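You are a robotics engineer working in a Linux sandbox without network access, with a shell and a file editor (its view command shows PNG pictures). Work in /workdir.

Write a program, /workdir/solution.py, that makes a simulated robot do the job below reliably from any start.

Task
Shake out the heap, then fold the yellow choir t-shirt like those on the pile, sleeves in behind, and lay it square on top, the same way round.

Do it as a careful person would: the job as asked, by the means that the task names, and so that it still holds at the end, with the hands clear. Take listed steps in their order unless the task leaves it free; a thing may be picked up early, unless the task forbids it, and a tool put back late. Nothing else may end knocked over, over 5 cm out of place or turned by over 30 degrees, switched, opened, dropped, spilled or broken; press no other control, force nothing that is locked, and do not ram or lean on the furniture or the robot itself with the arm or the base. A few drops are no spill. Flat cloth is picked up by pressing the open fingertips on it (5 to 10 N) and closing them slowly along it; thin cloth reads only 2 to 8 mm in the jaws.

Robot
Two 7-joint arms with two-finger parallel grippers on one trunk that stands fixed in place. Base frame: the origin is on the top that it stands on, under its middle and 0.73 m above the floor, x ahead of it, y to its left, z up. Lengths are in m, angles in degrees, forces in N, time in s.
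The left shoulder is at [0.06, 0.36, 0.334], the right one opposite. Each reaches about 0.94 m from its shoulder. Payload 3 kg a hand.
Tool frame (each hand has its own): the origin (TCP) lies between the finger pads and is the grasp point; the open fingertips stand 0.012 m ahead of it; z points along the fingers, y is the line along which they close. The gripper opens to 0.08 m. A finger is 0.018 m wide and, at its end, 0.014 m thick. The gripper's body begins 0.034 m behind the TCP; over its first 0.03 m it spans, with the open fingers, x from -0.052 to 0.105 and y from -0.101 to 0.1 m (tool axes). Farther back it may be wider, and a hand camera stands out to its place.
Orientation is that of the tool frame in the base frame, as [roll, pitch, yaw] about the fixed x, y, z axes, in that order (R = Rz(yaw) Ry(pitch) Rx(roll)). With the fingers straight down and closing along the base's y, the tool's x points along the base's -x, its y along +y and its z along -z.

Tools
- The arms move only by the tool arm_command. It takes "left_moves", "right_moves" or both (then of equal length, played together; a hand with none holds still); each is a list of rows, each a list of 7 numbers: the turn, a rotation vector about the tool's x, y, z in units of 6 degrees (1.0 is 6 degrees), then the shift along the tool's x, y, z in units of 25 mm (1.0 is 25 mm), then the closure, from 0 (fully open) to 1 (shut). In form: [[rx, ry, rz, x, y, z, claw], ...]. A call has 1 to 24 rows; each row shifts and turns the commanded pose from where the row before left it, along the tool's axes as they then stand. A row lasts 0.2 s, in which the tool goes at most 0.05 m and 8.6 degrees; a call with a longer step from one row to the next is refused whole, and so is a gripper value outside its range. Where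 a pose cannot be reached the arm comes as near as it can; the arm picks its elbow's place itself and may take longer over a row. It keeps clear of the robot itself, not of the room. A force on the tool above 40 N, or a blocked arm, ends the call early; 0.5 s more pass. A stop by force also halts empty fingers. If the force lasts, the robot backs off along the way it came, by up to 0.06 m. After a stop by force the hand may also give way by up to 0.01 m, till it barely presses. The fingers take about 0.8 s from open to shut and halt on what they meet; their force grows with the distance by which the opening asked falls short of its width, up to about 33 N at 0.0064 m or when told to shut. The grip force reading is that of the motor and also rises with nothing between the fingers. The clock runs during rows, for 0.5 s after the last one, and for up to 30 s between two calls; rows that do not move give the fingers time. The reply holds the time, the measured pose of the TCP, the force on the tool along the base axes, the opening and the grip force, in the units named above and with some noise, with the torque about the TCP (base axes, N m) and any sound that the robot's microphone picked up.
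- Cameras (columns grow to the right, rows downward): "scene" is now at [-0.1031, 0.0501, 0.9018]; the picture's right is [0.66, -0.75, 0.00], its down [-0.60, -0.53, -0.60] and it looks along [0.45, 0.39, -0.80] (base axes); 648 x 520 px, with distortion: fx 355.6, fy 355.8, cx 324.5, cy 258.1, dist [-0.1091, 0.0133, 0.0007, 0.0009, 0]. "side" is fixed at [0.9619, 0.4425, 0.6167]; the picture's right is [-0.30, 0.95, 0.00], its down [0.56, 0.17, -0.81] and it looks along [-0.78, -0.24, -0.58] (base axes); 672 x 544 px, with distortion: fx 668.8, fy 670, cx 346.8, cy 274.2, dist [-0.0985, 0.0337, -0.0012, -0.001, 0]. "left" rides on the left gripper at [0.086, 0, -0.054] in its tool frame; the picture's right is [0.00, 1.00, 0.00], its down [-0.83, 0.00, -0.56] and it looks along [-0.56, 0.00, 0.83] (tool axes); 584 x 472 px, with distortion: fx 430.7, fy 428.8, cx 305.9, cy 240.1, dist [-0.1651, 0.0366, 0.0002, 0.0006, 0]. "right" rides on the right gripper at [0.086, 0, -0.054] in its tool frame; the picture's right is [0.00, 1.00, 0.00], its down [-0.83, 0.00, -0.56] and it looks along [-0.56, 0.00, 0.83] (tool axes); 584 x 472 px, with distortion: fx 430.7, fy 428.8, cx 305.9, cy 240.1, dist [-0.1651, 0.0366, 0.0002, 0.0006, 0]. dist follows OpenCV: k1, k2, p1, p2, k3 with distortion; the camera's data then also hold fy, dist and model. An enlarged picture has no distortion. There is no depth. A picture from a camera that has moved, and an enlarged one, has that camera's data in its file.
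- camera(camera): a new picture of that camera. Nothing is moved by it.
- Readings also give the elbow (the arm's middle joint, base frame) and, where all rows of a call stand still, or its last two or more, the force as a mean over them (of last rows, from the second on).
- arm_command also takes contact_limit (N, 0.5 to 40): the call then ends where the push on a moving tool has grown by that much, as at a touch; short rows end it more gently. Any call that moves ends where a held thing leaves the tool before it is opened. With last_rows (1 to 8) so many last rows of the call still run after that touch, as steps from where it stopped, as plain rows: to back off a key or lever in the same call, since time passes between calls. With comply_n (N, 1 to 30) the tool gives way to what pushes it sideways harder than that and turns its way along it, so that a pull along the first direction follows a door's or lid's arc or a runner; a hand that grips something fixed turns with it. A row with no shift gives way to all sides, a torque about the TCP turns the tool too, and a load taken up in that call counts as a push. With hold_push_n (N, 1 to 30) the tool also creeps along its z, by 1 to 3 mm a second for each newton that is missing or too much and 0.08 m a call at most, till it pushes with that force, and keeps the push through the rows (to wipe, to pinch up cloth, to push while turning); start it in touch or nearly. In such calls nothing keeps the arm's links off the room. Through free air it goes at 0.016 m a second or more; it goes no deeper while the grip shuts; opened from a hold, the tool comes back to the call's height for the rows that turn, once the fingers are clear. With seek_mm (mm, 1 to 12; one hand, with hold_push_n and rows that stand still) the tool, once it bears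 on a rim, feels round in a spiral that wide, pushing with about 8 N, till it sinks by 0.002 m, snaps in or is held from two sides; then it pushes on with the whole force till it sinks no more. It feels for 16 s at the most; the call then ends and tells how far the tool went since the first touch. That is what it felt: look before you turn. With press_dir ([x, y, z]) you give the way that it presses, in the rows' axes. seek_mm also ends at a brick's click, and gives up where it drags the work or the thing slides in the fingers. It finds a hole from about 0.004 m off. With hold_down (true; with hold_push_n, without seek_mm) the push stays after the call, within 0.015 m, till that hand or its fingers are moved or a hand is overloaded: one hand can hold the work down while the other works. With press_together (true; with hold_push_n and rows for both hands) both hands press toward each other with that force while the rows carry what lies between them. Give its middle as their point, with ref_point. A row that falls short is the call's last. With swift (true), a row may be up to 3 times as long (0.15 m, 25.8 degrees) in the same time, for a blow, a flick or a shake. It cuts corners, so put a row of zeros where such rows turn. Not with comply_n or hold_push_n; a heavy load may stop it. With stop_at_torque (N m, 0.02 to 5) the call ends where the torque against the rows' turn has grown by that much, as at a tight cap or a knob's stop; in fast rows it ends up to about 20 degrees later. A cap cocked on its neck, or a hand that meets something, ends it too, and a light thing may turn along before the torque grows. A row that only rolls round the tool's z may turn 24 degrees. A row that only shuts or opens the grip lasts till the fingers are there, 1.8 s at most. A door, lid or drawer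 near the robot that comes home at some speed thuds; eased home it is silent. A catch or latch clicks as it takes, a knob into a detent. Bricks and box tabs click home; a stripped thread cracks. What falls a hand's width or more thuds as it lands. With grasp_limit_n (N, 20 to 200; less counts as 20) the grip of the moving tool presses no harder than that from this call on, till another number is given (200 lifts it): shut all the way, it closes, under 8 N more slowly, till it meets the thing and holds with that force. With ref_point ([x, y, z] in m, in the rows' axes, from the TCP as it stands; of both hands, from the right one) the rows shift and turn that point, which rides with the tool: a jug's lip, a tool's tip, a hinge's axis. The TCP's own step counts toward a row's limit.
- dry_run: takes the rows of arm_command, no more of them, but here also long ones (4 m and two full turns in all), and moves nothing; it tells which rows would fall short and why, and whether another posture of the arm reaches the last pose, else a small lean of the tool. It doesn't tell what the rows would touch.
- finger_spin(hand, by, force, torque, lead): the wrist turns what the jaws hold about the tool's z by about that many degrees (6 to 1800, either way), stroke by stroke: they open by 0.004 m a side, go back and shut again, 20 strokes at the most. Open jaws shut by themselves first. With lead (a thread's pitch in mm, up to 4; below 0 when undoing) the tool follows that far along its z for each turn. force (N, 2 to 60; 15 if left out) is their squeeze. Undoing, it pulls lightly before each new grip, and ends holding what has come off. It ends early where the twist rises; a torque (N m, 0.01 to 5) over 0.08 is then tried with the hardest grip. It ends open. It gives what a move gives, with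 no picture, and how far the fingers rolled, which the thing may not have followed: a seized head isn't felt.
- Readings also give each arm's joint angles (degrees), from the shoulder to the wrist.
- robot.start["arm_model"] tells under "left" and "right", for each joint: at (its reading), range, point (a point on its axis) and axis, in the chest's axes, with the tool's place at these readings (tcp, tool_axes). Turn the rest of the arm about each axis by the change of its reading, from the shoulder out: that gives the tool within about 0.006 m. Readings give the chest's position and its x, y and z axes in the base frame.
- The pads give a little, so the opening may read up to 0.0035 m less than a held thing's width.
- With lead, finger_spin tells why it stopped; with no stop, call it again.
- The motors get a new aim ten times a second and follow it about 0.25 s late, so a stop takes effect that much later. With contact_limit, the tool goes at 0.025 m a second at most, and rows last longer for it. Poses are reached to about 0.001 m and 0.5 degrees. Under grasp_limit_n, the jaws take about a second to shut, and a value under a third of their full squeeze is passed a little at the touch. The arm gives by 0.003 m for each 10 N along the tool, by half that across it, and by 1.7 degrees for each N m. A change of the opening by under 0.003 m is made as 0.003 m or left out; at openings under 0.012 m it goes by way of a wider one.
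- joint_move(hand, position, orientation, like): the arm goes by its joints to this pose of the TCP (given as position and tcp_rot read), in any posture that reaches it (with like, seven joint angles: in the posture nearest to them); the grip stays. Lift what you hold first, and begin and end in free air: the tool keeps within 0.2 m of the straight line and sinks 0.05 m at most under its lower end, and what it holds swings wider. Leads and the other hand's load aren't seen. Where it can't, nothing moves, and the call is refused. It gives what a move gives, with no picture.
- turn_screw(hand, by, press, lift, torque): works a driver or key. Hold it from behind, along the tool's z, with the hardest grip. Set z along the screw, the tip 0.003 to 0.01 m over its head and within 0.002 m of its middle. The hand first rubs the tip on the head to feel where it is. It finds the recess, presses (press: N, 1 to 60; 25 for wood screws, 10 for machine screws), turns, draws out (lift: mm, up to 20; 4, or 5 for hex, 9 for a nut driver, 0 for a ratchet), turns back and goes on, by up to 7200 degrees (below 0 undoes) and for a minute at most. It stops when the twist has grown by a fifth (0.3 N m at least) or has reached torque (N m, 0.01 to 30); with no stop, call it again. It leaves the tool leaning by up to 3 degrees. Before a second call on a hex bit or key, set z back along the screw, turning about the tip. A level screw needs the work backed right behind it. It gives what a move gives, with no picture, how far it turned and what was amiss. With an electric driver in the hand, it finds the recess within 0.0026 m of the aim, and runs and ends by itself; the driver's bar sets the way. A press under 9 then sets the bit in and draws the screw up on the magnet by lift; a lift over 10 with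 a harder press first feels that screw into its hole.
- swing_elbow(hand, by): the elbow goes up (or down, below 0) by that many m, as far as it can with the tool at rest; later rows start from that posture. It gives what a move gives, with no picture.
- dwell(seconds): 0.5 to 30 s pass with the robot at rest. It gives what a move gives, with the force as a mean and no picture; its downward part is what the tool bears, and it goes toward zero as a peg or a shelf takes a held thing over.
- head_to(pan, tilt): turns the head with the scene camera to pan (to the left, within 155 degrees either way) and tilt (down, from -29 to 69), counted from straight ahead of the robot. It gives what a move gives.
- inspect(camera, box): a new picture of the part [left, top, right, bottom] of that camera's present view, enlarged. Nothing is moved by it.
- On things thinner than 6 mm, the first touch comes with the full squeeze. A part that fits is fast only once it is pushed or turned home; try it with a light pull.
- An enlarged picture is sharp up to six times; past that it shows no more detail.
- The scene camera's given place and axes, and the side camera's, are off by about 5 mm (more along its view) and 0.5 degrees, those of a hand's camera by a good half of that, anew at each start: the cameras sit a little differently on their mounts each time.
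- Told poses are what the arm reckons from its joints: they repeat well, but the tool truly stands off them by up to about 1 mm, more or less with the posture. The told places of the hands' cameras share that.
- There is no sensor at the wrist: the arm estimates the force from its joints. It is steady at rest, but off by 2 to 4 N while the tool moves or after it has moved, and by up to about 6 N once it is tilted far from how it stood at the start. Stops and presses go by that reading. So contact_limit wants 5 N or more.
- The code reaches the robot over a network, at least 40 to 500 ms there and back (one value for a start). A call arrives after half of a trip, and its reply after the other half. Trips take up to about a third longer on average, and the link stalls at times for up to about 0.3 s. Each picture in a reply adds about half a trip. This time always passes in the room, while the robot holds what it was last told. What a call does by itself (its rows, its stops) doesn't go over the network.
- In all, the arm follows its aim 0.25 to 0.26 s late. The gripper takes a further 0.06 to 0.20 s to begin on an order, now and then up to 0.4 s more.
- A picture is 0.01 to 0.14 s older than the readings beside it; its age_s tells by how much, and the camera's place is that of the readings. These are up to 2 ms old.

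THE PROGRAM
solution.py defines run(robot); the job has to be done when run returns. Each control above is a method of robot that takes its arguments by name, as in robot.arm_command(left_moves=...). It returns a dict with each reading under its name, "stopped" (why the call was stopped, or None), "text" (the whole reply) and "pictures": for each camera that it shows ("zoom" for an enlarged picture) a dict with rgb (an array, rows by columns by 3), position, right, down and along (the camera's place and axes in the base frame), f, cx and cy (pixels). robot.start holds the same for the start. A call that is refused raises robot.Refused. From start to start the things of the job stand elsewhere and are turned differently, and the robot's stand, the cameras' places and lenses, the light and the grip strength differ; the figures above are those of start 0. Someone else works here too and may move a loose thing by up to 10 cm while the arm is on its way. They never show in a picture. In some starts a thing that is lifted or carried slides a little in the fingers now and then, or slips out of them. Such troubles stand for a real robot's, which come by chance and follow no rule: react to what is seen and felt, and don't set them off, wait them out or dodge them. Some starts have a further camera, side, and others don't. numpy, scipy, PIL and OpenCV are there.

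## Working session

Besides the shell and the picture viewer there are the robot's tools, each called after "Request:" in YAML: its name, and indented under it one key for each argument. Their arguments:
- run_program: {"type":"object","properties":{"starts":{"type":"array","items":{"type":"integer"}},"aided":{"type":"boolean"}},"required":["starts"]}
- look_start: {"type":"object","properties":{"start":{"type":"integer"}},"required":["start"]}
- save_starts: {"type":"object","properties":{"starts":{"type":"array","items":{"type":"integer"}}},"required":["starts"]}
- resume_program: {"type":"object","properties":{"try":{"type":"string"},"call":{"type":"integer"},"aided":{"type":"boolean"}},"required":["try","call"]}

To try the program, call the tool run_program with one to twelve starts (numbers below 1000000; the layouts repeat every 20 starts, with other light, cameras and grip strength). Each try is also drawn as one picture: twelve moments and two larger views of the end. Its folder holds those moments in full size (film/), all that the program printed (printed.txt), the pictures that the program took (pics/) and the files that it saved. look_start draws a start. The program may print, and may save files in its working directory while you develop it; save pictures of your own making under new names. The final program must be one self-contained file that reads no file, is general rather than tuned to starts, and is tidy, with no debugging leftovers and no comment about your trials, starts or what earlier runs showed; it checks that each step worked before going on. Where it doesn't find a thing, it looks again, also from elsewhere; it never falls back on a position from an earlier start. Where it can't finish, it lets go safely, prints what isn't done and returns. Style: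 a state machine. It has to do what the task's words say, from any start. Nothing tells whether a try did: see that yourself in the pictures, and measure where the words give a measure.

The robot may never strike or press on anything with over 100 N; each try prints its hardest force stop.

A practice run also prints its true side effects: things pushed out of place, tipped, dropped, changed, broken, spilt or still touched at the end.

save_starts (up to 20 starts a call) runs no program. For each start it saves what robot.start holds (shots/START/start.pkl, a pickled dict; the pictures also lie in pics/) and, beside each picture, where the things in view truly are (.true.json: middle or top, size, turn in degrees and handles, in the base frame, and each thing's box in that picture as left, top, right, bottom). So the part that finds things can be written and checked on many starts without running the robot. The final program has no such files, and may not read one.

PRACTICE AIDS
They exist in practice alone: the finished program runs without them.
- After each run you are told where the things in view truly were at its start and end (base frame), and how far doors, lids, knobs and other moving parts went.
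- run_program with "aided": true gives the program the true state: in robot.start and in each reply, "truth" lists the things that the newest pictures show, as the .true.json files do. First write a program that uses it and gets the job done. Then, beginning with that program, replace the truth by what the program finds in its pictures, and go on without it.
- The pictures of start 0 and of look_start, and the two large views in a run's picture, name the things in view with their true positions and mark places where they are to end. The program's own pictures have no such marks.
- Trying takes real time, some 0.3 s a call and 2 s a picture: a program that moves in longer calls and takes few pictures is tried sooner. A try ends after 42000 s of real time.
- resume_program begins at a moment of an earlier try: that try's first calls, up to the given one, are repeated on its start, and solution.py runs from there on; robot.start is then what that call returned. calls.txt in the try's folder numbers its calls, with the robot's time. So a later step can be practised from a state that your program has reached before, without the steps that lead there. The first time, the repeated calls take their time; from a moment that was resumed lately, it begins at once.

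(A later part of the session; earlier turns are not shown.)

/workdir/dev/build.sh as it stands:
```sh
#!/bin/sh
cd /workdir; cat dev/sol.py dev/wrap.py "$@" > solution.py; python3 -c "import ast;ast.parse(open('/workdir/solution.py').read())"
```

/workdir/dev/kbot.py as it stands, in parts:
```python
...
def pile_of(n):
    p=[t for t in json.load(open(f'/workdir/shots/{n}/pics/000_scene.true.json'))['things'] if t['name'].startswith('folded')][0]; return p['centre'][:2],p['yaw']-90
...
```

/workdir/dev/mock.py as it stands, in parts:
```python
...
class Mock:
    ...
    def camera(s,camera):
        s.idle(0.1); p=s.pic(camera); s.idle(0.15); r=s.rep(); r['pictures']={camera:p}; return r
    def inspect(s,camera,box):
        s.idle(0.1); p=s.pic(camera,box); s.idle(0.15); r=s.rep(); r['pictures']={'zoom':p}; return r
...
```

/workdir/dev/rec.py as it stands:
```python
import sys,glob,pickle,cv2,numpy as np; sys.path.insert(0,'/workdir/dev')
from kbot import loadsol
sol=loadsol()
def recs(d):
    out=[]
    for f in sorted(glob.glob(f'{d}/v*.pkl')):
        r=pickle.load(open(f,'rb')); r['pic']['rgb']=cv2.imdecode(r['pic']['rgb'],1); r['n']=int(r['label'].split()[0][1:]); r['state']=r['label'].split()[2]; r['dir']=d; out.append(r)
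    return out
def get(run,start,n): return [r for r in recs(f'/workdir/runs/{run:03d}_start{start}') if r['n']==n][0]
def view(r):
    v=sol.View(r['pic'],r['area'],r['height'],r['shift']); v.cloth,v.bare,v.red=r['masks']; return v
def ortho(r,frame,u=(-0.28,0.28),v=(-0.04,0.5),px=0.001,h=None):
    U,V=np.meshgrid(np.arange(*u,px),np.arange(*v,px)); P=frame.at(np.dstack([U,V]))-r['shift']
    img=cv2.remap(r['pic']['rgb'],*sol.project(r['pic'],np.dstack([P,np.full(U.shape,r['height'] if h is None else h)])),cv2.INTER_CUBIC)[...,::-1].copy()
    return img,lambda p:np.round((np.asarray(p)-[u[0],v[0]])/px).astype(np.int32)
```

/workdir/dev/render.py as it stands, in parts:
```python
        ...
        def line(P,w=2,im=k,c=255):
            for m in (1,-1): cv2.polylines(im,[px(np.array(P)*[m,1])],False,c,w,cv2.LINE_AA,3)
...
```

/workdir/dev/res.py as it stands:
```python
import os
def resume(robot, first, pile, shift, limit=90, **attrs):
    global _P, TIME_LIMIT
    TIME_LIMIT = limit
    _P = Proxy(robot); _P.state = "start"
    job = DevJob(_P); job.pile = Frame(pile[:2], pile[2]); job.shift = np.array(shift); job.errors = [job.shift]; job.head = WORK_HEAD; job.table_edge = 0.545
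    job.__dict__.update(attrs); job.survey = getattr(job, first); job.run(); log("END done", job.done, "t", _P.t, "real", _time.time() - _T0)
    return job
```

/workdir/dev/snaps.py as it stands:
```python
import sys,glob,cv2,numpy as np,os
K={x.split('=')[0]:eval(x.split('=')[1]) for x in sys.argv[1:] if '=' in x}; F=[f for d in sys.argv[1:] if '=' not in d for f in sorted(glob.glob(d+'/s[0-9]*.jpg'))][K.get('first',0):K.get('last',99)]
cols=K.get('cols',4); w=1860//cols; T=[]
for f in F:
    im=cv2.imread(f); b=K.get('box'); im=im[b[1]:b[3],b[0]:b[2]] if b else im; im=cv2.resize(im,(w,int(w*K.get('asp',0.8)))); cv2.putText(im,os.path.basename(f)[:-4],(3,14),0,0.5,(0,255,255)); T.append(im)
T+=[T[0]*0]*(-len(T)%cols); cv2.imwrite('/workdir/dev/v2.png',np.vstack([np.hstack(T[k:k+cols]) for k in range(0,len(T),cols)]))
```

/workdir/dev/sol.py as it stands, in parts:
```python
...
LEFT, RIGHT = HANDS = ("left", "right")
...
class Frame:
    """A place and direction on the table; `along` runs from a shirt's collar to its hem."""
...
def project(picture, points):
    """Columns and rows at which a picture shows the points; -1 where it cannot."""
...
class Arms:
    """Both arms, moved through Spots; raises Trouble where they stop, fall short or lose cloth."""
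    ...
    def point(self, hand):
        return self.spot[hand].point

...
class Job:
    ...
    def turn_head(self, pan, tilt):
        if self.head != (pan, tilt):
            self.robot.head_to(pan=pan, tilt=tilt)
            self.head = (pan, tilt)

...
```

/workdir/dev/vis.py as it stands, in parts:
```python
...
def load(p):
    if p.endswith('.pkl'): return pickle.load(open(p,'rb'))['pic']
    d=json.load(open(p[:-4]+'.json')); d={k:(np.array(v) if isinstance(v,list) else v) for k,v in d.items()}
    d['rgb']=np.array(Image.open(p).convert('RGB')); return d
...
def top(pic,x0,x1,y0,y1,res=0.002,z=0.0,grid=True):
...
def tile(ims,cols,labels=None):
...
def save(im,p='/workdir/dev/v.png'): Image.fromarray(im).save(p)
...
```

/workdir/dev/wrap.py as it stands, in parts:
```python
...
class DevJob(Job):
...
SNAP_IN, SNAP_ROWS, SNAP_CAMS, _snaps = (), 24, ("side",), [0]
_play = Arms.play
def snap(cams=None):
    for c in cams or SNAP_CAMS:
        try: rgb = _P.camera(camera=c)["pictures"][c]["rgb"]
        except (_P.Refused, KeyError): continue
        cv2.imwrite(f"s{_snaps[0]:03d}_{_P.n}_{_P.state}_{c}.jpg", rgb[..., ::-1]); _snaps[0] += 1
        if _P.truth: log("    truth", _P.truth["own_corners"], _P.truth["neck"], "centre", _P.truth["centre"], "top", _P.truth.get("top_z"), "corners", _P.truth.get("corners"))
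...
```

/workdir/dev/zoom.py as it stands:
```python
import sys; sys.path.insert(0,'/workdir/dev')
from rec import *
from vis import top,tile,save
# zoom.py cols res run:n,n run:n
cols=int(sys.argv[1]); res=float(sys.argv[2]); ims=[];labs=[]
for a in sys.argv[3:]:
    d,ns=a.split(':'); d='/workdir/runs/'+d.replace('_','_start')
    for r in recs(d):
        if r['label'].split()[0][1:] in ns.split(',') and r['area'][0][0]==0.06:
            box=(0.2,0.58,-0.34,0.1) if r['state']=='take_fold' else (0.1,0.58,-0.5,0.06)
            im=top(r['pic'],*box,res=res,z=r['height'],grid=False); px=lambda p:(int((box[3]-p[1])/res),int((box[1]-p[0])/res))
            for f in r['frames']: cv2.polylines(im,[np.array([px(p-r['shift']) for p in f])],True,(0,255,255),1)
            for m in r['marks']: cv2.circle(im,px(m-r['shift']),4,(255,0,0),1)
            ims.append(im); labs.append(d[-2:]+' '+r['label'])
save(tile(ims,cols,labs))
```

View /workdir/dev/va.png

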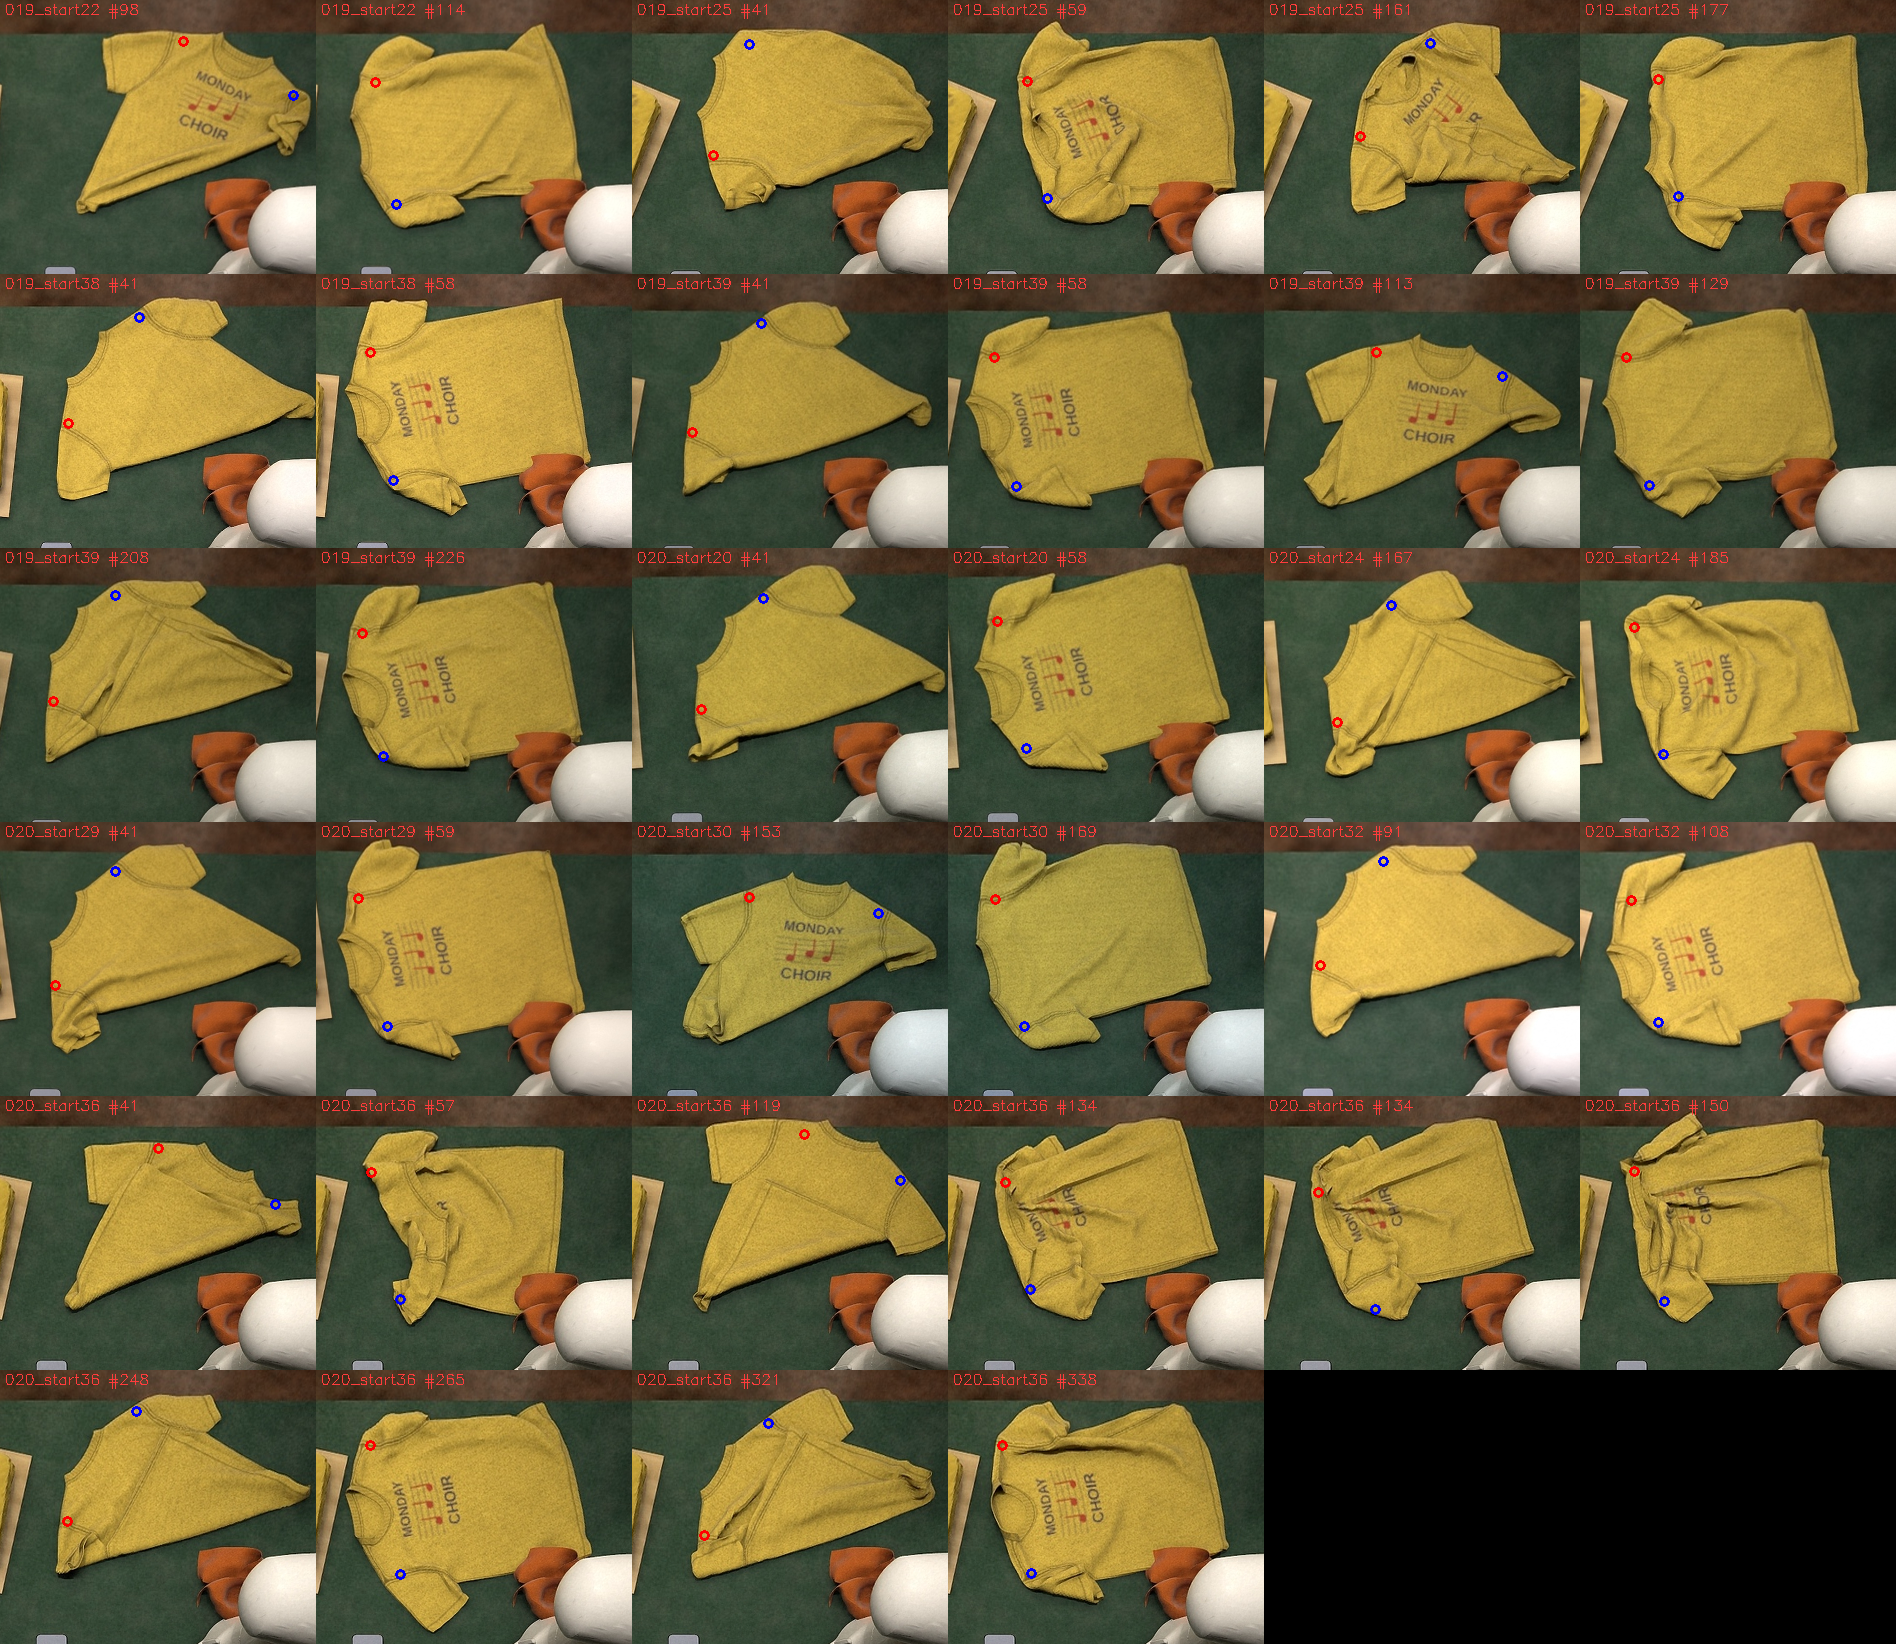

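```bash
cd /workdir/dev; python3 zoom.py 3 0.0009 020_30:76,89,197,209 020_20:71 020_32:120; awk '/^== /{p=($2=="take_fold"||$2=="stack")} p' /workdir/runs/020_start30/log.txt | grep -v "offset\|look\|fit" | cut -c1-200
```

```text
== take_fold after #85 t=156.7 holding=[]
  #86 t=158.6 r=3793 a | l2 [0.496, 0.028, 0.17] F[0.4, -1.2, -1.0] g35.1 e0.18,0.27 q3=-0 | r2 [0.495, -0.238, 0.17] F[-1.4, 1.3, 0.4] g35.1 e0.14,-0.34 q3=7
  #87 t=160.5 r=3797 j | l0 [0.44, 0.27, 0.28] F[2.6, -1.5, -0.2] g35.1 e0.02,0.40 q3=-11
  #88 t=163.1 r=3802 j | r0 [0.421, -0.549, 0.25] F[-0.6, 0.3, 0.9] g35.1 e0.03,-0.38 q3=-17
  #90 t=165.5 r=3810 j | l0 [0.33, 0.179, 0.3] F[1.7, -1.5, 0.1] g35.1 e-0.04,0.34 q3=31
    pinch left [0.501, -0.169] yaw -178.95
    pinch right [0.326, -0.173] yaw 181.05
  #92 t=168.6 r=3818 a | l6 [0.5, -0.171, 0.111] F[0.1, 1.3, -0.3] g56.1 e0.32,0.20 q3=35 | r6 [0.326, -0.174, 0.109] F[-0.6, 0.3, 0.0] g50.3 e0.10,-0.33 q3=0
  #93 t=170.7 r=3823 j | l0 [0.501, -0.17, 0.11] F[1.0, 0.4, -1.5] g56.1 e0.30,0.18 q3=20
  #96 t=172.8 r=3842 a | l4 [0.5, -0.17, 0.022] F[-0.4, 1.6, -0.3] g56.1 e0.31,0.17 q3=19 | r4 [0.326, -0.173, 0.02] F[-0.7, -0.4, 1.7] g50.3 e0.20,-0.26 q3=-0
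  #97 t=175.9 r=3920 a | l12 [0.497, -0.17, 0.018] F[1.8, -0.7, 6.7] g6.4 e0.31,0.17 q3=20 | r12 [0.326, -0.172, 0.017] F[-1.5, -1.2, 11.6] g6.4 e0.20,-0.26 q3=-2
  #98 t=177.5 r=3962 a | r2 [0.331, -0.174, 0.038] F[-0.6, 1.2, 0.2] g63.7 e0.18,-0.28 q3=-0
  #99 t=178.8 r=3994 a | r3 [0.332, -0.172, 0.02] F[-1.2, 0.7, 1.4] g63.7 e0.20,-0.26 q3=-0
  #100 t=182.1 r=4088 a | r13 [0.332, -0.171, 0.017] F[1.3, 0.0, 6.3] g8.5 e0.20,-0.26 q3=-0
== stack after #100 t=182.1 holding=['left', 'right']
  #101 t=184.5 r=4199 a | l8 [0.497, -0.171, 0.376] F[0.9, 0.8, -2.8] g6.3 e0.27,0.19 q3=26 | r8 [0.333, -0.17, 0.378] F[-0.2, 1.2, -0.5] g8.3 e-0.07,-0.44 q3=2
  #102 t=186.7 r=4286 a | l7 [0.404, 0.09, 0.378] F[-2.1, -0.1, -1.2] g6.3 e0.09,0.33 q3=19 | r7 [0.23, 0.078, 0.377] F[2.1, 0.2, -0.3] g8.3 e-0.02,-0.37 q3=31
  #103 t=190.4 r=4466 a | l15 [0.391, 0.318, 0.249] F[-2.5, -0.4, -2.0] g6.3 e0.07,0.36 q3=3 | r15 [0.215, 0.305, 0.251] F[1.6, 0.5, 0.1] g8.3 e0.18,-0.20 q3=41
  #104 t=193.1 r=4589 a | l10 [0.4, 0.152, 0.077] F[-2.8, 0.3, -0.9] g6.3 e0.22,0.30 q3=14 | r10 [0.226, 0.142, 0.076] F[0.8, 1.4, 0.6] g8.4 e0.17,-0.19 q3=19
  #105 t=194.2 r=4657 a | l2 [0.4, 0.152, 0.078] F[0.9, -0.3, -0.2] g35.3 e0.22,0.30 q3=14 | r2 [0.225, 0.141, 0.075] F[-0.8, 0.1, 0.0] g35.4 e0.17,-0.19 q3=19
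  #106 t=195.3 r=4701 a | l2 [0.402, 0.14, 0.149] F[1.2, 1.7, -1.1] g35.3 e0.17,0.31 q3=16 | r2 [0.227, 0.127, 0.148] F[1.4, 1.0, -0.5] g35.4 e0.13,-0.24 q3=28
== take_fold after #205 t=373.0 holding=[]
  #206 t=374.1 r=7289 a | l2 [0.492, 0.036, 0.169] F[0.4, -1.6, -0.3] g35.0 e0.18,0.27 q3=1 | r2 [0.494, -0.245, 0.17] F[-0.2, 0.1, 0.1] g35.4 e0.14,-0.34 q3=-36
  #207 t=376.8 r=7294 j | l0 [0.44, 0.269, 0.28] F[1.6, -2.2, -1.4] g35.0 e0.01,0.39 q3=-9
  #208 t=379.4 r=7301 j | r0 [0.42, -0.55, 0.25] F[-1.1, 1.0, -0.1] g35.4 e0.03,-0.39 q3=-22
  #210 t=382.4 r=7309 j | l0 [0.338, 0.17, 0.3] F[1.2, -1.0, -0.9] g35.0 e-0.02,0.35 q3=25
    pinch left [0.496, -0.181] yaw -180.477
    pinch right [0.32, -0.179] yaw 179.523
  #212 t=384.9 r=7318 a | l6 [0.496, -0.181, 0.11] F[0.9, 1.0, -1.9] g56.0 e0.31,0.19 q3=30 | r6 [0.32, -0.18, 0.109] F[-0.2, 1.1, 1.9] g50.3 e0.09,-0.34 q3=-7
  #213 t=386.1 r=7321 j | l0 [0.496, -0.181, 0.109] F[0.6, -1.1, 0.0] g56.0 e0.30,0.17 q3=20
  #216 t=388.2 r=7339 a | l4 [0.496, -0.18, 0.021] F[1.3, 1.4, 0.1] g56.0 e0.31,0.16 q3=19 | r4 [0.32, -0.179, 0.019] F[-0.2, 0.5, 2.1] g50.3 e0.20,-0.26 q3=1
  #217 t=391.3 r=7406 a | l12 [0.493, -0.182, 0.018] F[0.9, 0.9, 8.3] g7.1 e0.31,0.16 q3=20 | r12 [0.32, -0.179, 0.017] F[-1.3, 1.1, 8.1] g7.4 e0.20,-0.26 q3=2
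== stack after #217 t=391.3 holding=['left', 'right']
  #218 t=393.6 r=7450 a | l8 [0.493, -0.182, 0.376] F[1.5, 1.0, -0.8] g6.9 e0.27,0.17 q3=26 | r8 [0.322, -0.178, 0.378] F[-0.4, 0.4, 0.0] g7.1 e-0.05,-0.48 q3=-6
  #219 t=396.6 r=7495 a | l7 [0.411, 0.089, 0.377] F[-0.4, 0.9, -0.2] g6.7 e0.10,0.33 q3=19 | r7 [0.233, 0.078, 0.377] F[0.9, -0.7, 0.6] g7.1 e0.01,-0.38 q3=19
  #220 t=400.4 r=7552 a | l15 [0.393, 0.318, 0.248] F[0.2, -0.8, 0.3] g6.7 e0.07,0.36 q3=2 | r15 [0.22, 0.304, 0.249] F[0.5, 0.1, 0.3] g7.1 e0.16,-0.20 q3=30
  #221 t=403.9 r=7628 a | l10 [0.405, 0.154, 0.075] F[0.4, 1.3, -0.2] g6.9 e0.22,0.30 q3=13 | r10 [0.228, 0.142, 0.076] F[0.8, 1.8, 1.0] g7.1 e0.14,-0.18 q3=6
  #222 t=405.0 r=7651 a | l2 [0.405, 0.154, 0.075] F[0.1, 0.5, -0.1] g34.7 e0.22,0.30 q3=13 | r2 [0.228, 0.142, 0.075] F[0.5, 0.9, -0.1] g35.1 e0.14,-0.18 q3=7
  #223 t=406.2 r=7666 a | l2 [0.407, 0.14, 0.148] F[0.4, 0.6, -1.8] g34.9 e0.17,0.31 q3=15 | r2 [0.231, 0.127, 0.148] F[-0.2, 1.3, 0.0] g35.1 e0.12,-0.24 q3=15
```

View /workdir/dev/v.png

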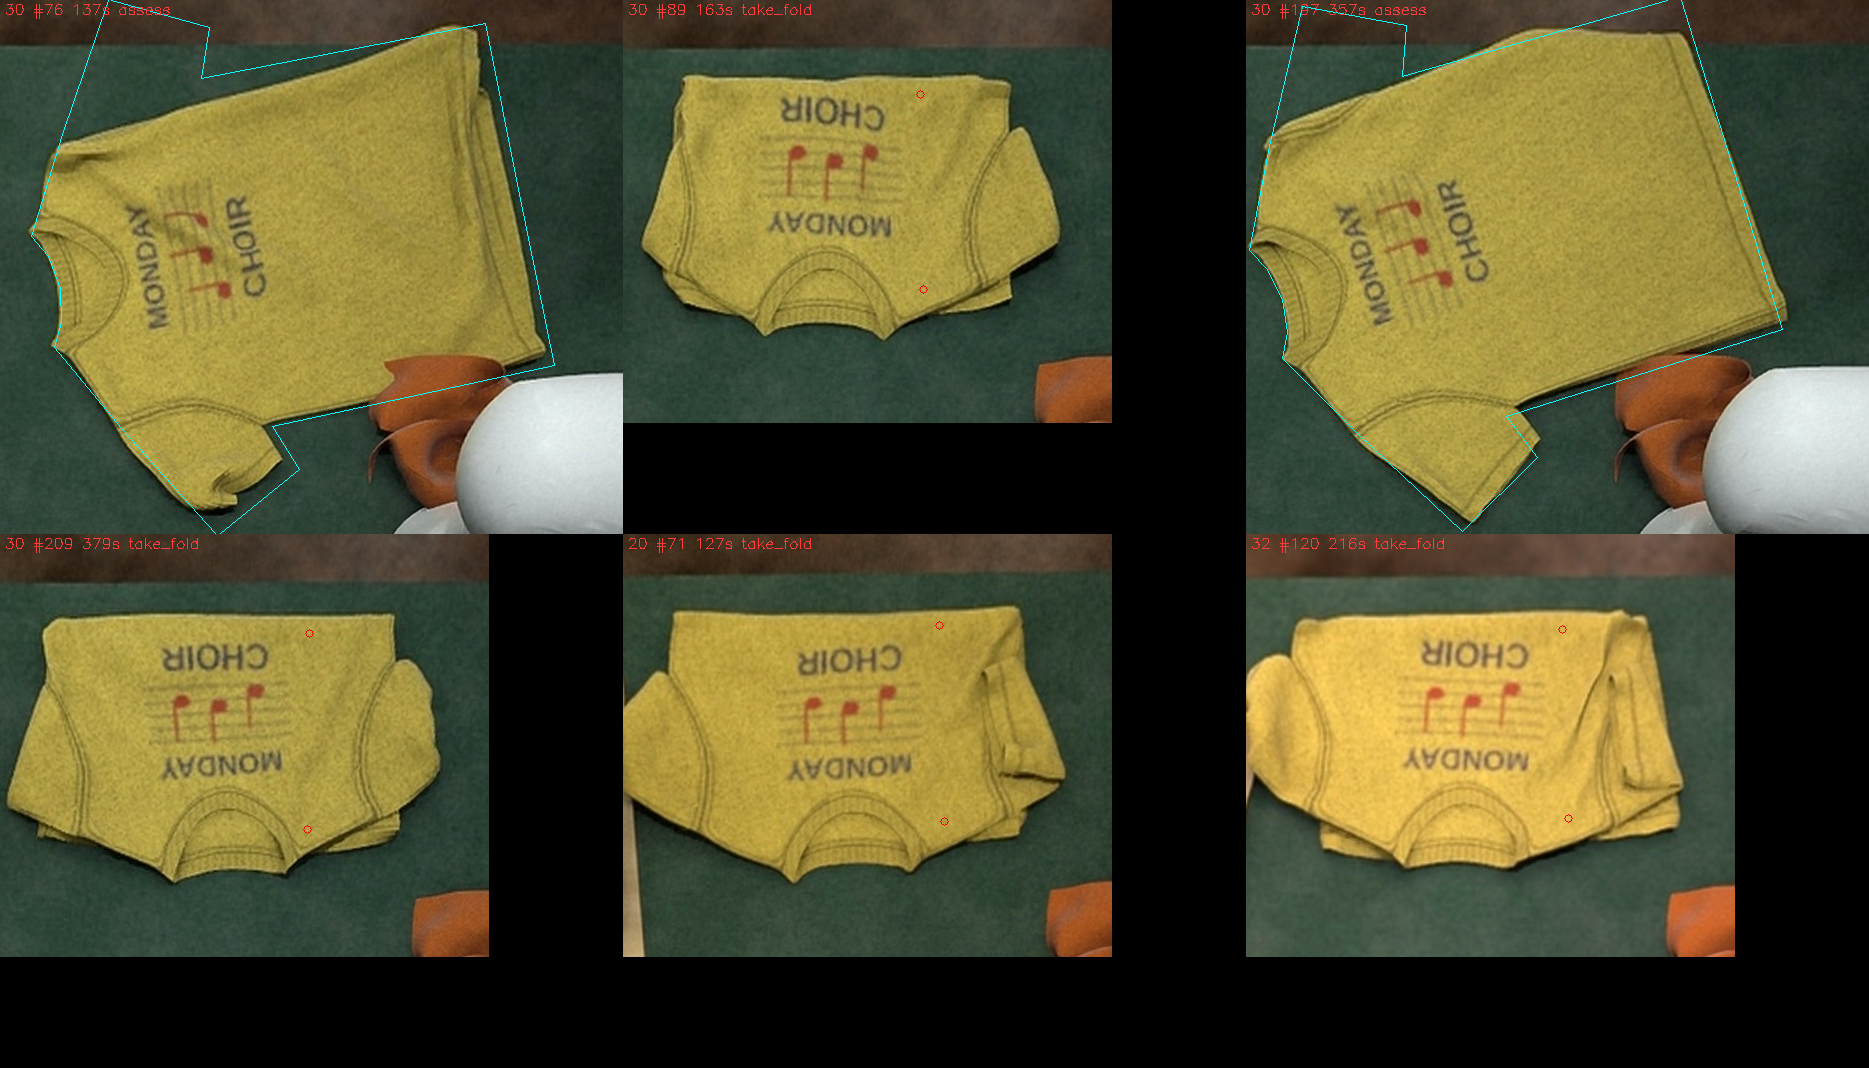

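```bash
cd /workdir/dev; cat pileview.py; python3 - <<'E'
import glob,cv2,numpy as np,sys
sys.path.insert(0,'/workdir/dev')
from vis import tile,save
F=sorted(glob.glob('/workdir/runs/020_start*/s0*pat*')+glob.glob('/workdir/runs/019_start*/s0*pat*'))
print(F)
ims=[cv2.resize(cv2.imread(f)[...,::-1],(460,372),interpolation=cv2.INTER_AREA) for f in F]
save(tile(ims,4,[f.split('runs/')[1][:11]+f.split('/')[-1][4:-8] for f in F]))
E
```

```text
import sys; sys.path.insert(0,'/workdir/dev')
from rec import *
from vis import top,tile,save
from kbot import pile_of
ims=[];labs=[]
for d in [x for a in sys.argv[1:] for x in sorted(glob.glob(f'/workdir/runs/{a}_start*' if '_' not in a else '/workdir/runs/'+a.replace('_','_start')))]:
    n=int(d.split('start')[-1]); f=sol.Frame(*pile_of(n%20))
    for r in recs(d):
        if r['state']=='check':
            im,px=ortho(r,f,(-0.16,0.16),(-0.17,0.17),0.0007); im=np.ascontiguousarray(im[...,::-1])
            for m,c in ((0,(0,255,255)),(0.025,(255,0,0))): cv2.polylines(im,[px((sol.PILE_HALF+m)*[(1,1),(1,-1),(-1,-1),(-1,1)])],True,c,1)
            ims.append(im[:,::-1]); labs.append(f"{n} {r['label']}")
    for s in sorted(glob.glob(d+'/s*_check_*.jpg')):
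        im=cv2.imread(s)[...,::-1]; ims.append(cv2.resize(im[60:400,300:620],None,fx=1.42,fy=1.42)); labs.append(f'{n} side')
save(tile(ims,4,labs))
['/workdir/runs/019_start22/s001_170_pat_side.jpg', '/workdir/runs/019_start33/s000_173_pat_side.jpg', '/workdir/runs/019_start38/s001_86_pat_side.jpg', '/workdir/runs/020_start20/s001_86_pat_side.jpg', '/workdir/runs/020_start29/s001_90_pat_side.jpg', '/workdir/runs/020_start30/s000_107_pat_side.jpg', '/workdir/runs/020_start30/s003_224_pat_side.jpg', '/workdir/runs/020_start32/s001_135_pat_side.jpg']
```

View /workdir/dev/v.png

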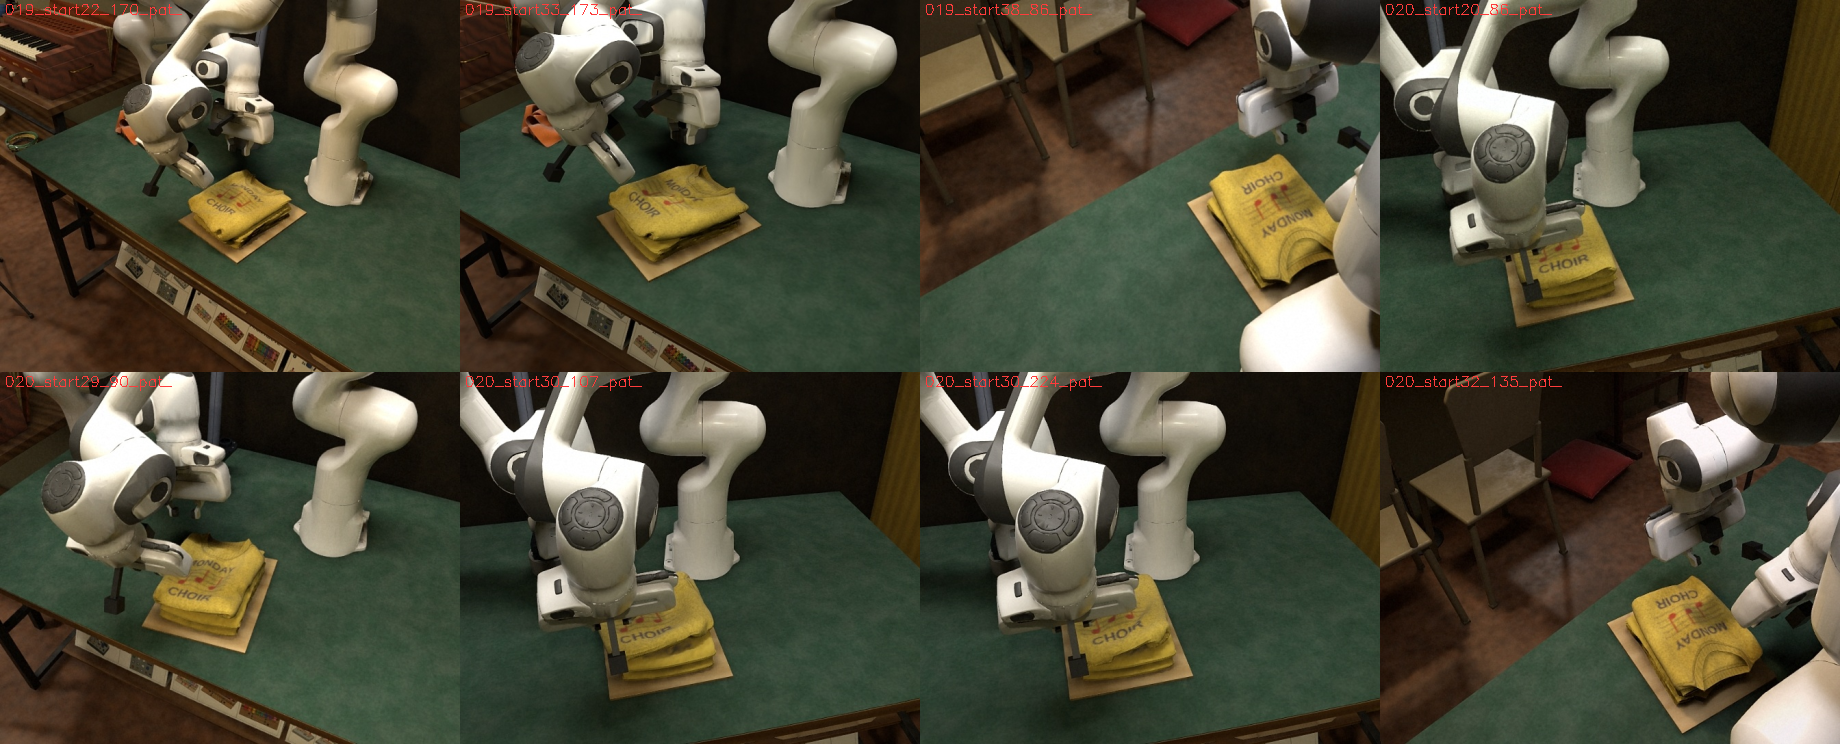

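```bash
cd /workdir/dev; grep -n "look True" /workdir/runs/020_start30/log.txt | sed -n 6,9p; grep -n "fit " /workdir/runs/020_start30/log.txt | head; sed -n 84,92p /workdir/runs/020_start30/calls.txt | cut -c1-120
cat > extra.py <<'E'
STOP_AT = ("recover", "take_heap", "take_hem", "take_side", "hang", "take_off", "search")
def zoom(job, point, half=70):
    pic = _P.camera(camera="scene")["pictures"]["scene"] if not hasattr(job, "box") else None
    if pic:
        c, r = project(pic, np.array([point])); c, r = int(c[0]), int(r[0]); job.box = [c - 100, r - 80, c + 100, r + 80]
    rgb = _P.inspect(camera="scene", box=job.box)["pictures"]["zoom"]["rgb"]
    cv2.imwrite(f"s{_snaps[0]:03d}_{_P.n}_zoom.jpg", rgb[..., ::-1]); _snaps[0] += 1
def run(robot):
    global _J
    def play(self, paths, **o):
        _play(self, paths, **o)
        if _P.state == "stack" or "hold_push_n" in o:
            snap(("left", "right"))
            if _P.state == "stack" and self.point(LEFT)[2] < 0.3:
                _J[0].turn_head(30, 58); zoom(_J[0], [0.3, 0.2, 0.08])
    Arms.play = play
    _J = []
    init = DevJob.__init__
    DevJob.__init__ = lambda s, r: (init(s, r), _J.append(s))[0]
    resume(robot, "take_fold", (0.298, 0.225, 3.0), (0.0, 0.0), shirt=Frame((0.27, -0.105), 0))
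E
./build.sh dev/res.py dev/extra.py
```

```text
82:    look True area 0.09 edge 0.544 shift [0.006, -0.002]
100:    look True area 0.124 edge 0.544 shift [0.006, -0.002]
121:    look True area 0.07 edge 0.542 shift [0.006, -0.002]
165:    look True area 0.024 edge 0.546 shift [0.006, -0.002]
2:    fit [0.29, 0.228] 4.0 match 0.986
3:    fit [0.424, 0.479] 128.5 match 0.595
123:    fit [0.297, 0.22] 4.0 match 0.986
282:    fit [0.299, 0.22] 4.0 match 0.986
84 155.1 s arm_command
85 156.7 s arm_command
86 158.6 s arm_command
87 160.5 s joint_move
88 163.1 s joint_move
89 163.2 s inspect
90 165.5 s joint_move
91 165.7 s camera
92 168.6 s arm_command
```

```bash
cd /workdir/dev; sed -i 's/(0.298, 0.225, 3.0), (0.0, 0.0)/(0.298, 0.225, 3.0), (0.006, -0.002)/' extra.py; ./build.sh dev/res.py dev/extra.py
```

```text
(no output)
```

Request:
resume_program:
  try: "020_start30"
  call: 88

```text
start 30: the program ran to its end; ended at 212 s after 45 calls; force stops 0; side effects: none; picture: runs/021_start30/film.png
truly, at the start (base frame, m): yellow choir t-shirt middle [0.43, 0.476, 0.033], its own corners (two of the hem, then the upper outer ends) [[0.364, 0.473, 0.002], [0.42, 0.471, 0.001], [0.458, 0.378, 0.001], [0.372, 0.554, 0.006]], the middle of its top edge [0.512, 0.47, 0.002], 20% lying open; folded choir t-shirt middle [0.298, 0.225, 0.037], turned 93.0 degrees; folded choir t-shirt middle [0.294, 0.222, 0.016], turned 92.0 degrees; shirt board middle [0.298, 0.224, 0.003], turned 92.0 degrees
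truly, at the end (base frame, m): yellow choir t-shirt middle [0.311, 0.22, 0.059], its own corners (two of the hem, then the upper outer ends) [[0.209, 0.204, 0.058], [0.219, 0.241, 0.049], [0.303, 0.183, 0.048], [0.278, 0.266, 0.056]], the middle of its top edge [0.197, 0.21, 0.06], 27% lying open; folded choir t-shirt middle [0.298, 0.225, 0.037], turned 93.0 degrees; folded choir t-shirt middle [0.294, 0.222, 0.016], turned 92.0 degrees; shirt board middle [0.298, 0.224, 0.003], turned 92.0 degrees
Done: the shirt lies folded on the pile.
```

```bash
cd /workdir/dev; grep -v "offset" /workdir/runs/021_start30/log.txt | cut -c1-190; python3 pileview.py 021; cp v.png va.png; python3 snaps.py /workdir/runs/021_start30 cols=5
```

```text
== take_fold after #0 t=163.1 holding=[]
    look True area 0.07 edge 0.542 shift [0.006, -0.002]
  #2 t=165.4 r=2135 j | l0 [0.338, 0.176, 0.3] F[0.4, -0.3, -0.4] g35.1 e-0.02,0.35 q3=24
    fit [0.297, 0.221] 4.0 match 1.0
    pinch left [0.5, -0.169] yaw -178.95
    pinch right [0.326, -0.173] yaw 181.05
  #4 t=168.4 r=2142 a | l6 [0.501, -0.17, 0.11] F[0.4, 0.8, 0.4] g56.1 e0.31,0.19 q3=30 | r6 [0.325, -0.174, 0.108] F[-0.2, 0.3, 1.4] g50.3 e0.10,-0.33 q3=-0
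  #5 t=169.6 r=2144 j | l0 [0.502, -0.17, 0.11] F[-0.5, 0.6, -2.6] g56.1 e0.30,0.18 q3=20
  #8 t=171.9 r=2161 a | l4 [0.5, -0.17, 0.021] F[0.2, 0.7, 0.4] g56.0 e0.31,0.17 q3=19 | r4 [0.325, -0.173, 0.021] F[0.6, 0.7, 2.2] g50.3 e0.20,-0.26 q3=-0
  #9 t=175.0 r=2206 a | l12 [0.497, -0.17, 0.018] F[-0.2, 0.8, 7.6] g6.2 e0.31,0.17 q3=19 | r12 [0.325, -0.173, 0.017] F[-1.1, -0.5, 6.8] g7.1 e0.20,-0.26 q3=0
== stack after #11 t=175.0 holding=['left', 'right']
  #12 t=177.9 r=2248 a | l8 [0.497, -0.17, 0.376] F[0.9, 1.5, -1.7] g6.2 e0.27,0.19 q3=25 | r8 [0.324, -0.173, 0.377] F[1.1, 0.2, -1.0] g7.0 e-0.06,-0.45 q3=-1
  #15 t=180.7 r=2283 a | l6 [0.406, 0.09, 0.377] F[0.8, -0.4, -1.9] g6.2 e0.09,0.33 q3=18 | r6 [0.231, 0.079, 0.377] F[0.0, 0.0, -1.1] g7.0 e-0.01,-0.37 q3=28
  #18 t=185.0 r=2335 a | l15 [0.389, 0.319, 0.25] F[0.0, 0.4, -1.3] g6.2 e0.07,0.36 q3=2 | r15 [0.215, 0.305, 0.249] F[0.3, 1.2, -0.5] g6.9 e0.17,-0.20 q3=38
  #24 t=190.5 r=2405 a | l10 [0.4, 0.153, 0.076] F[-0.6, 0.8, 0.7] g6.2 e0.22,0.30 q3=13 | r10 [0.226, 0.142, 0.077] F[0.8, 0.5, 0.5] g6.9 e0.16,-0.19 q3=16
  #28 t=192.5 r=2433 a | l2 [0.4, 0.154, 0.076] F[-0.7, 0.1, -0.4] g35.1 e0.22,0.30 q3=13 | r2 [0.226, 0.142, 0.076] F[-0.2, 0.0, 0.2] g34.9 e0.16,-0.19 q3=16
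  #32 t=195.3 r=2463 a | l2 [0.402, 0.14, 0.148] F[1.9, 0.0, -1.8] g35.1 e0.17,0.31 q3=15 | r2 [0.228, 0.129, 0.148] F[-0.7, 1.0, -0.1] g34.9 e0.13,-0.24 q3=24
== pat after #35 t=195.3 holding=[]
  #37 t=199.3 r=2472 j | l0 [0.44, 0.27, 0.28] F[0.5, -1.3, -3.0] g35.1 e0.02,0.40 q3=-12
  #38 t=201.9 r=2476 j | r0 [0.42, -0.55, 0.25] F[-0.9, -0.3, -0.2] g34.9 e0.03,-0.39 q3=-24
  #39 t=203.2 r=2479 a | l3 [0.38, 0.29, 0.118] F[0.5, -1.0, 0.2] g14.1 e0.09,0.37 q3=-14
  #40 t=206.3 r=2524 a | l2 [0.383, 0.288, 0.07] F[1.2, -0.3, 6.7] g14.1 e0.16,0.33 q3=-13 stopped in row 2 (left hand): the force on the tool changed by as much as was asked; the commanded 
  #41 t=207.4 r=2544 a | l2 [0.379, 0.29, 0.146] F[0.8, -1.5, -1.7] g35.1 e0.06,0.38 q3=-15
== check after #41 t=207.4 holding=[]
  #43 t=209.7 r=2553 j | l0 [0.338, 0.171, 0.3] F[1.4, -1.3, -0.5] g35.1 e-0.02,0.35 q3=25
  #45 t=212.1 r=2559 j | l0 [0.44, 0.27, 0.28] F[0.0, -3.0, 0.0] g35.1 e0.02,0.40 q3=-12
END done True t 212.1 real 2558.717
```

View /workdir/dev/v2.png

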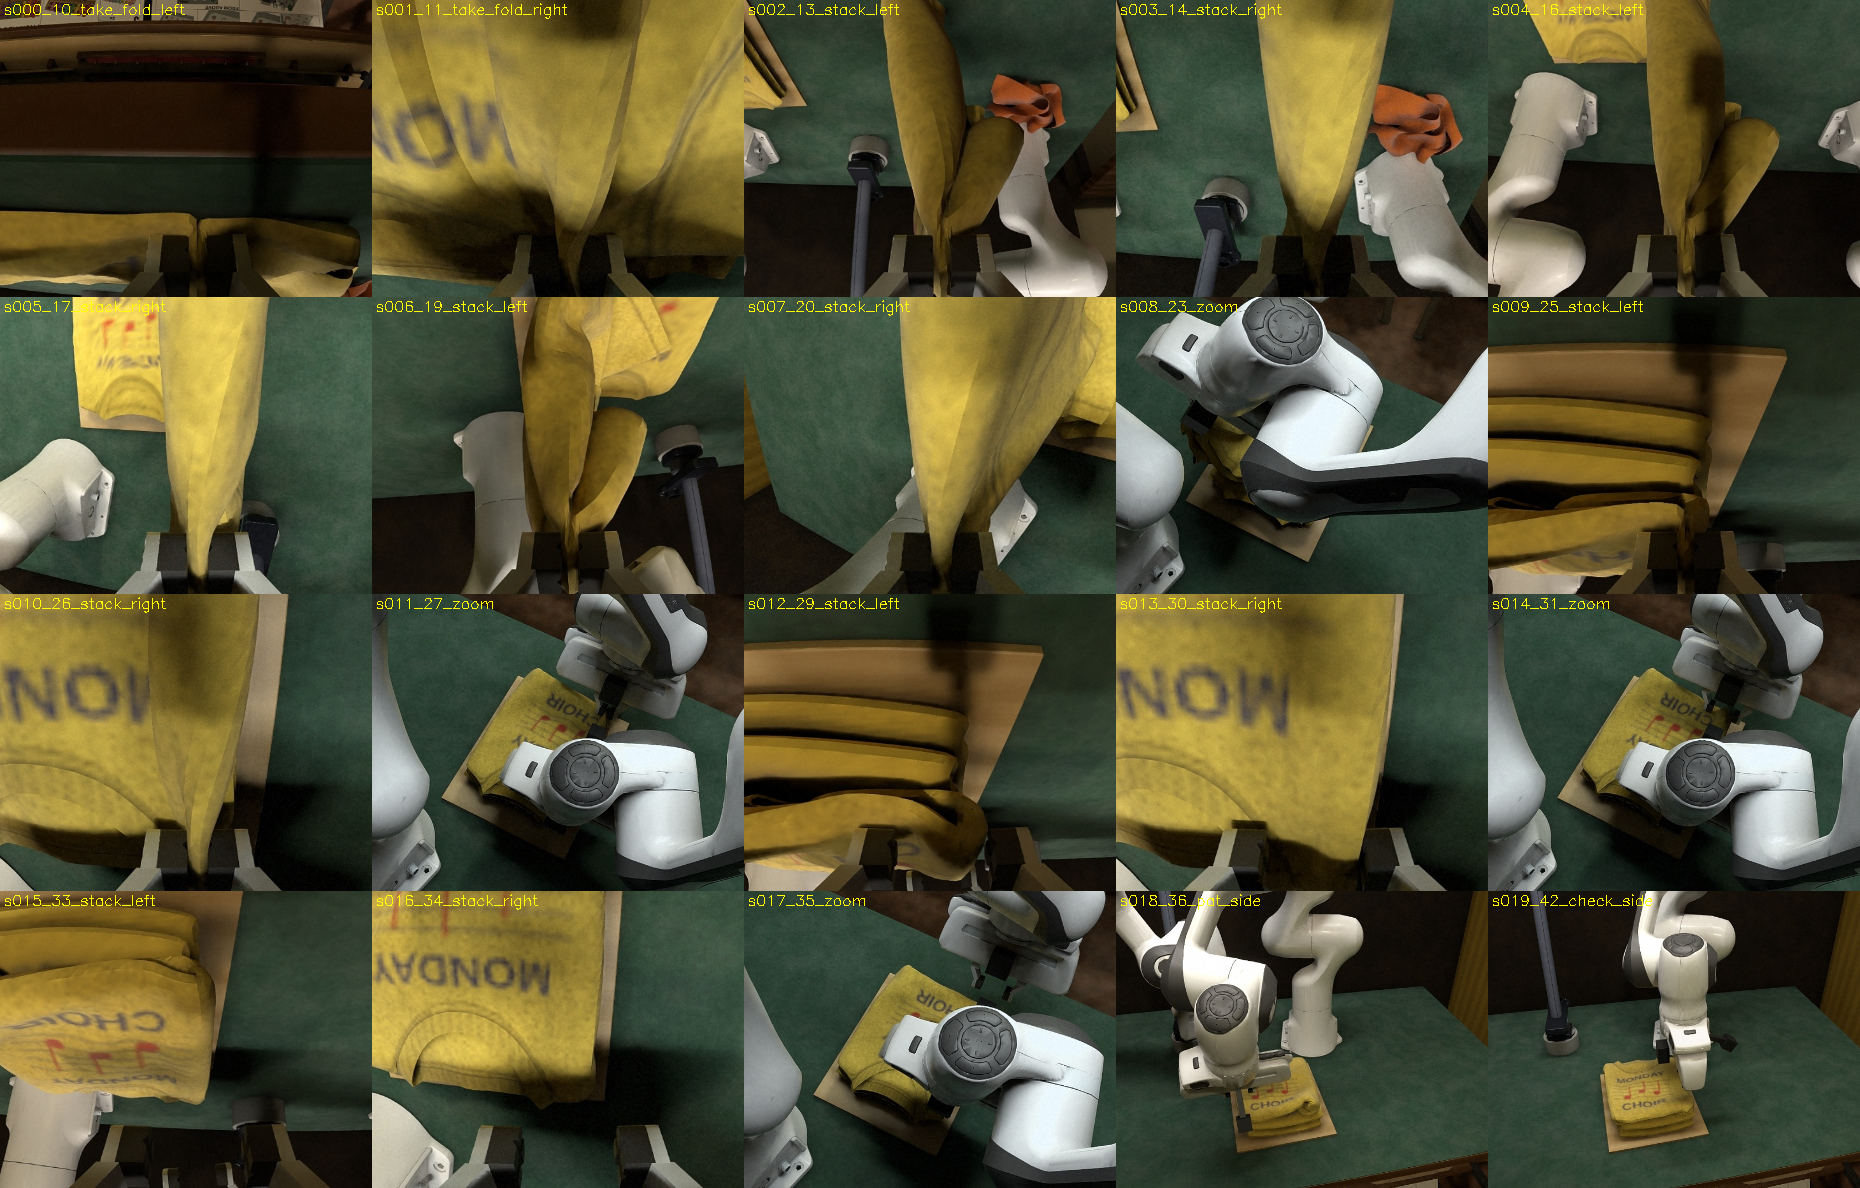

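```bash
cd /workdir/dev; python3 - <<'E'
import sys,re; sys.path.insert(0,'/workdir/dev')
from rec import *
from vis import top,tile,save
from kbot import pile_of
ims=[];labs=[]; res=0.0008
for d in ['019_start22','019_start33','020_start30','020_start20','021_start30']:
    d='/workdir/runs/'+d; C=pickle.load(open(d+'/calls.pkl','rb')); f=sol.Frame(*pile_of(int(d[-2:])%20))
    for r in recs(d):
        w=r['area'][1][0]-r['area'][0][0]
        if r['state']=='take_fold' and w<0.13:
            c=(np.array(r['area'][0])+r['area'][1])/2
            box=(c[0]-0.12,c[0]+0.12,c[1]-0.09,c[1]+0.15)
            im=top(r['pic'],*box,res=res,z=0.008,grid=False); px=lambda p:(int((box[3]-p[1])/res),int((box[1]-p[0])/res))
            cv2.circle(im,px(c),4,(255,0,0),2); cv2.line(im,px(c+(0.1,0.085)),px(c+(-0.1,0.085)),(0,0,255),1)
            ims.append(im); labs.append(d[-11:]+r['label'][:5])
        if r['state']=='check':
            im,px=ortho(r,f,(-0.15,0.15),(-0.15,0.15),0.001); im=np.ascontiguousarray(im[...,::-1])
            cv2.polylines(im,[px((sol.PILE_HALF)*[(1,1),(1,-1),(-1,-1),(-1,1)])],True,(0,255,255),1); cv2.line(im,px((0,-0.15)),px((0,0.15)),(0,0,255),1)
            ims.append(np.ascontiguousarray(im[::-1,::-1])); labs.append('result')
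save(tile(ims,6,labs))
E
```

```text
(no output)
```

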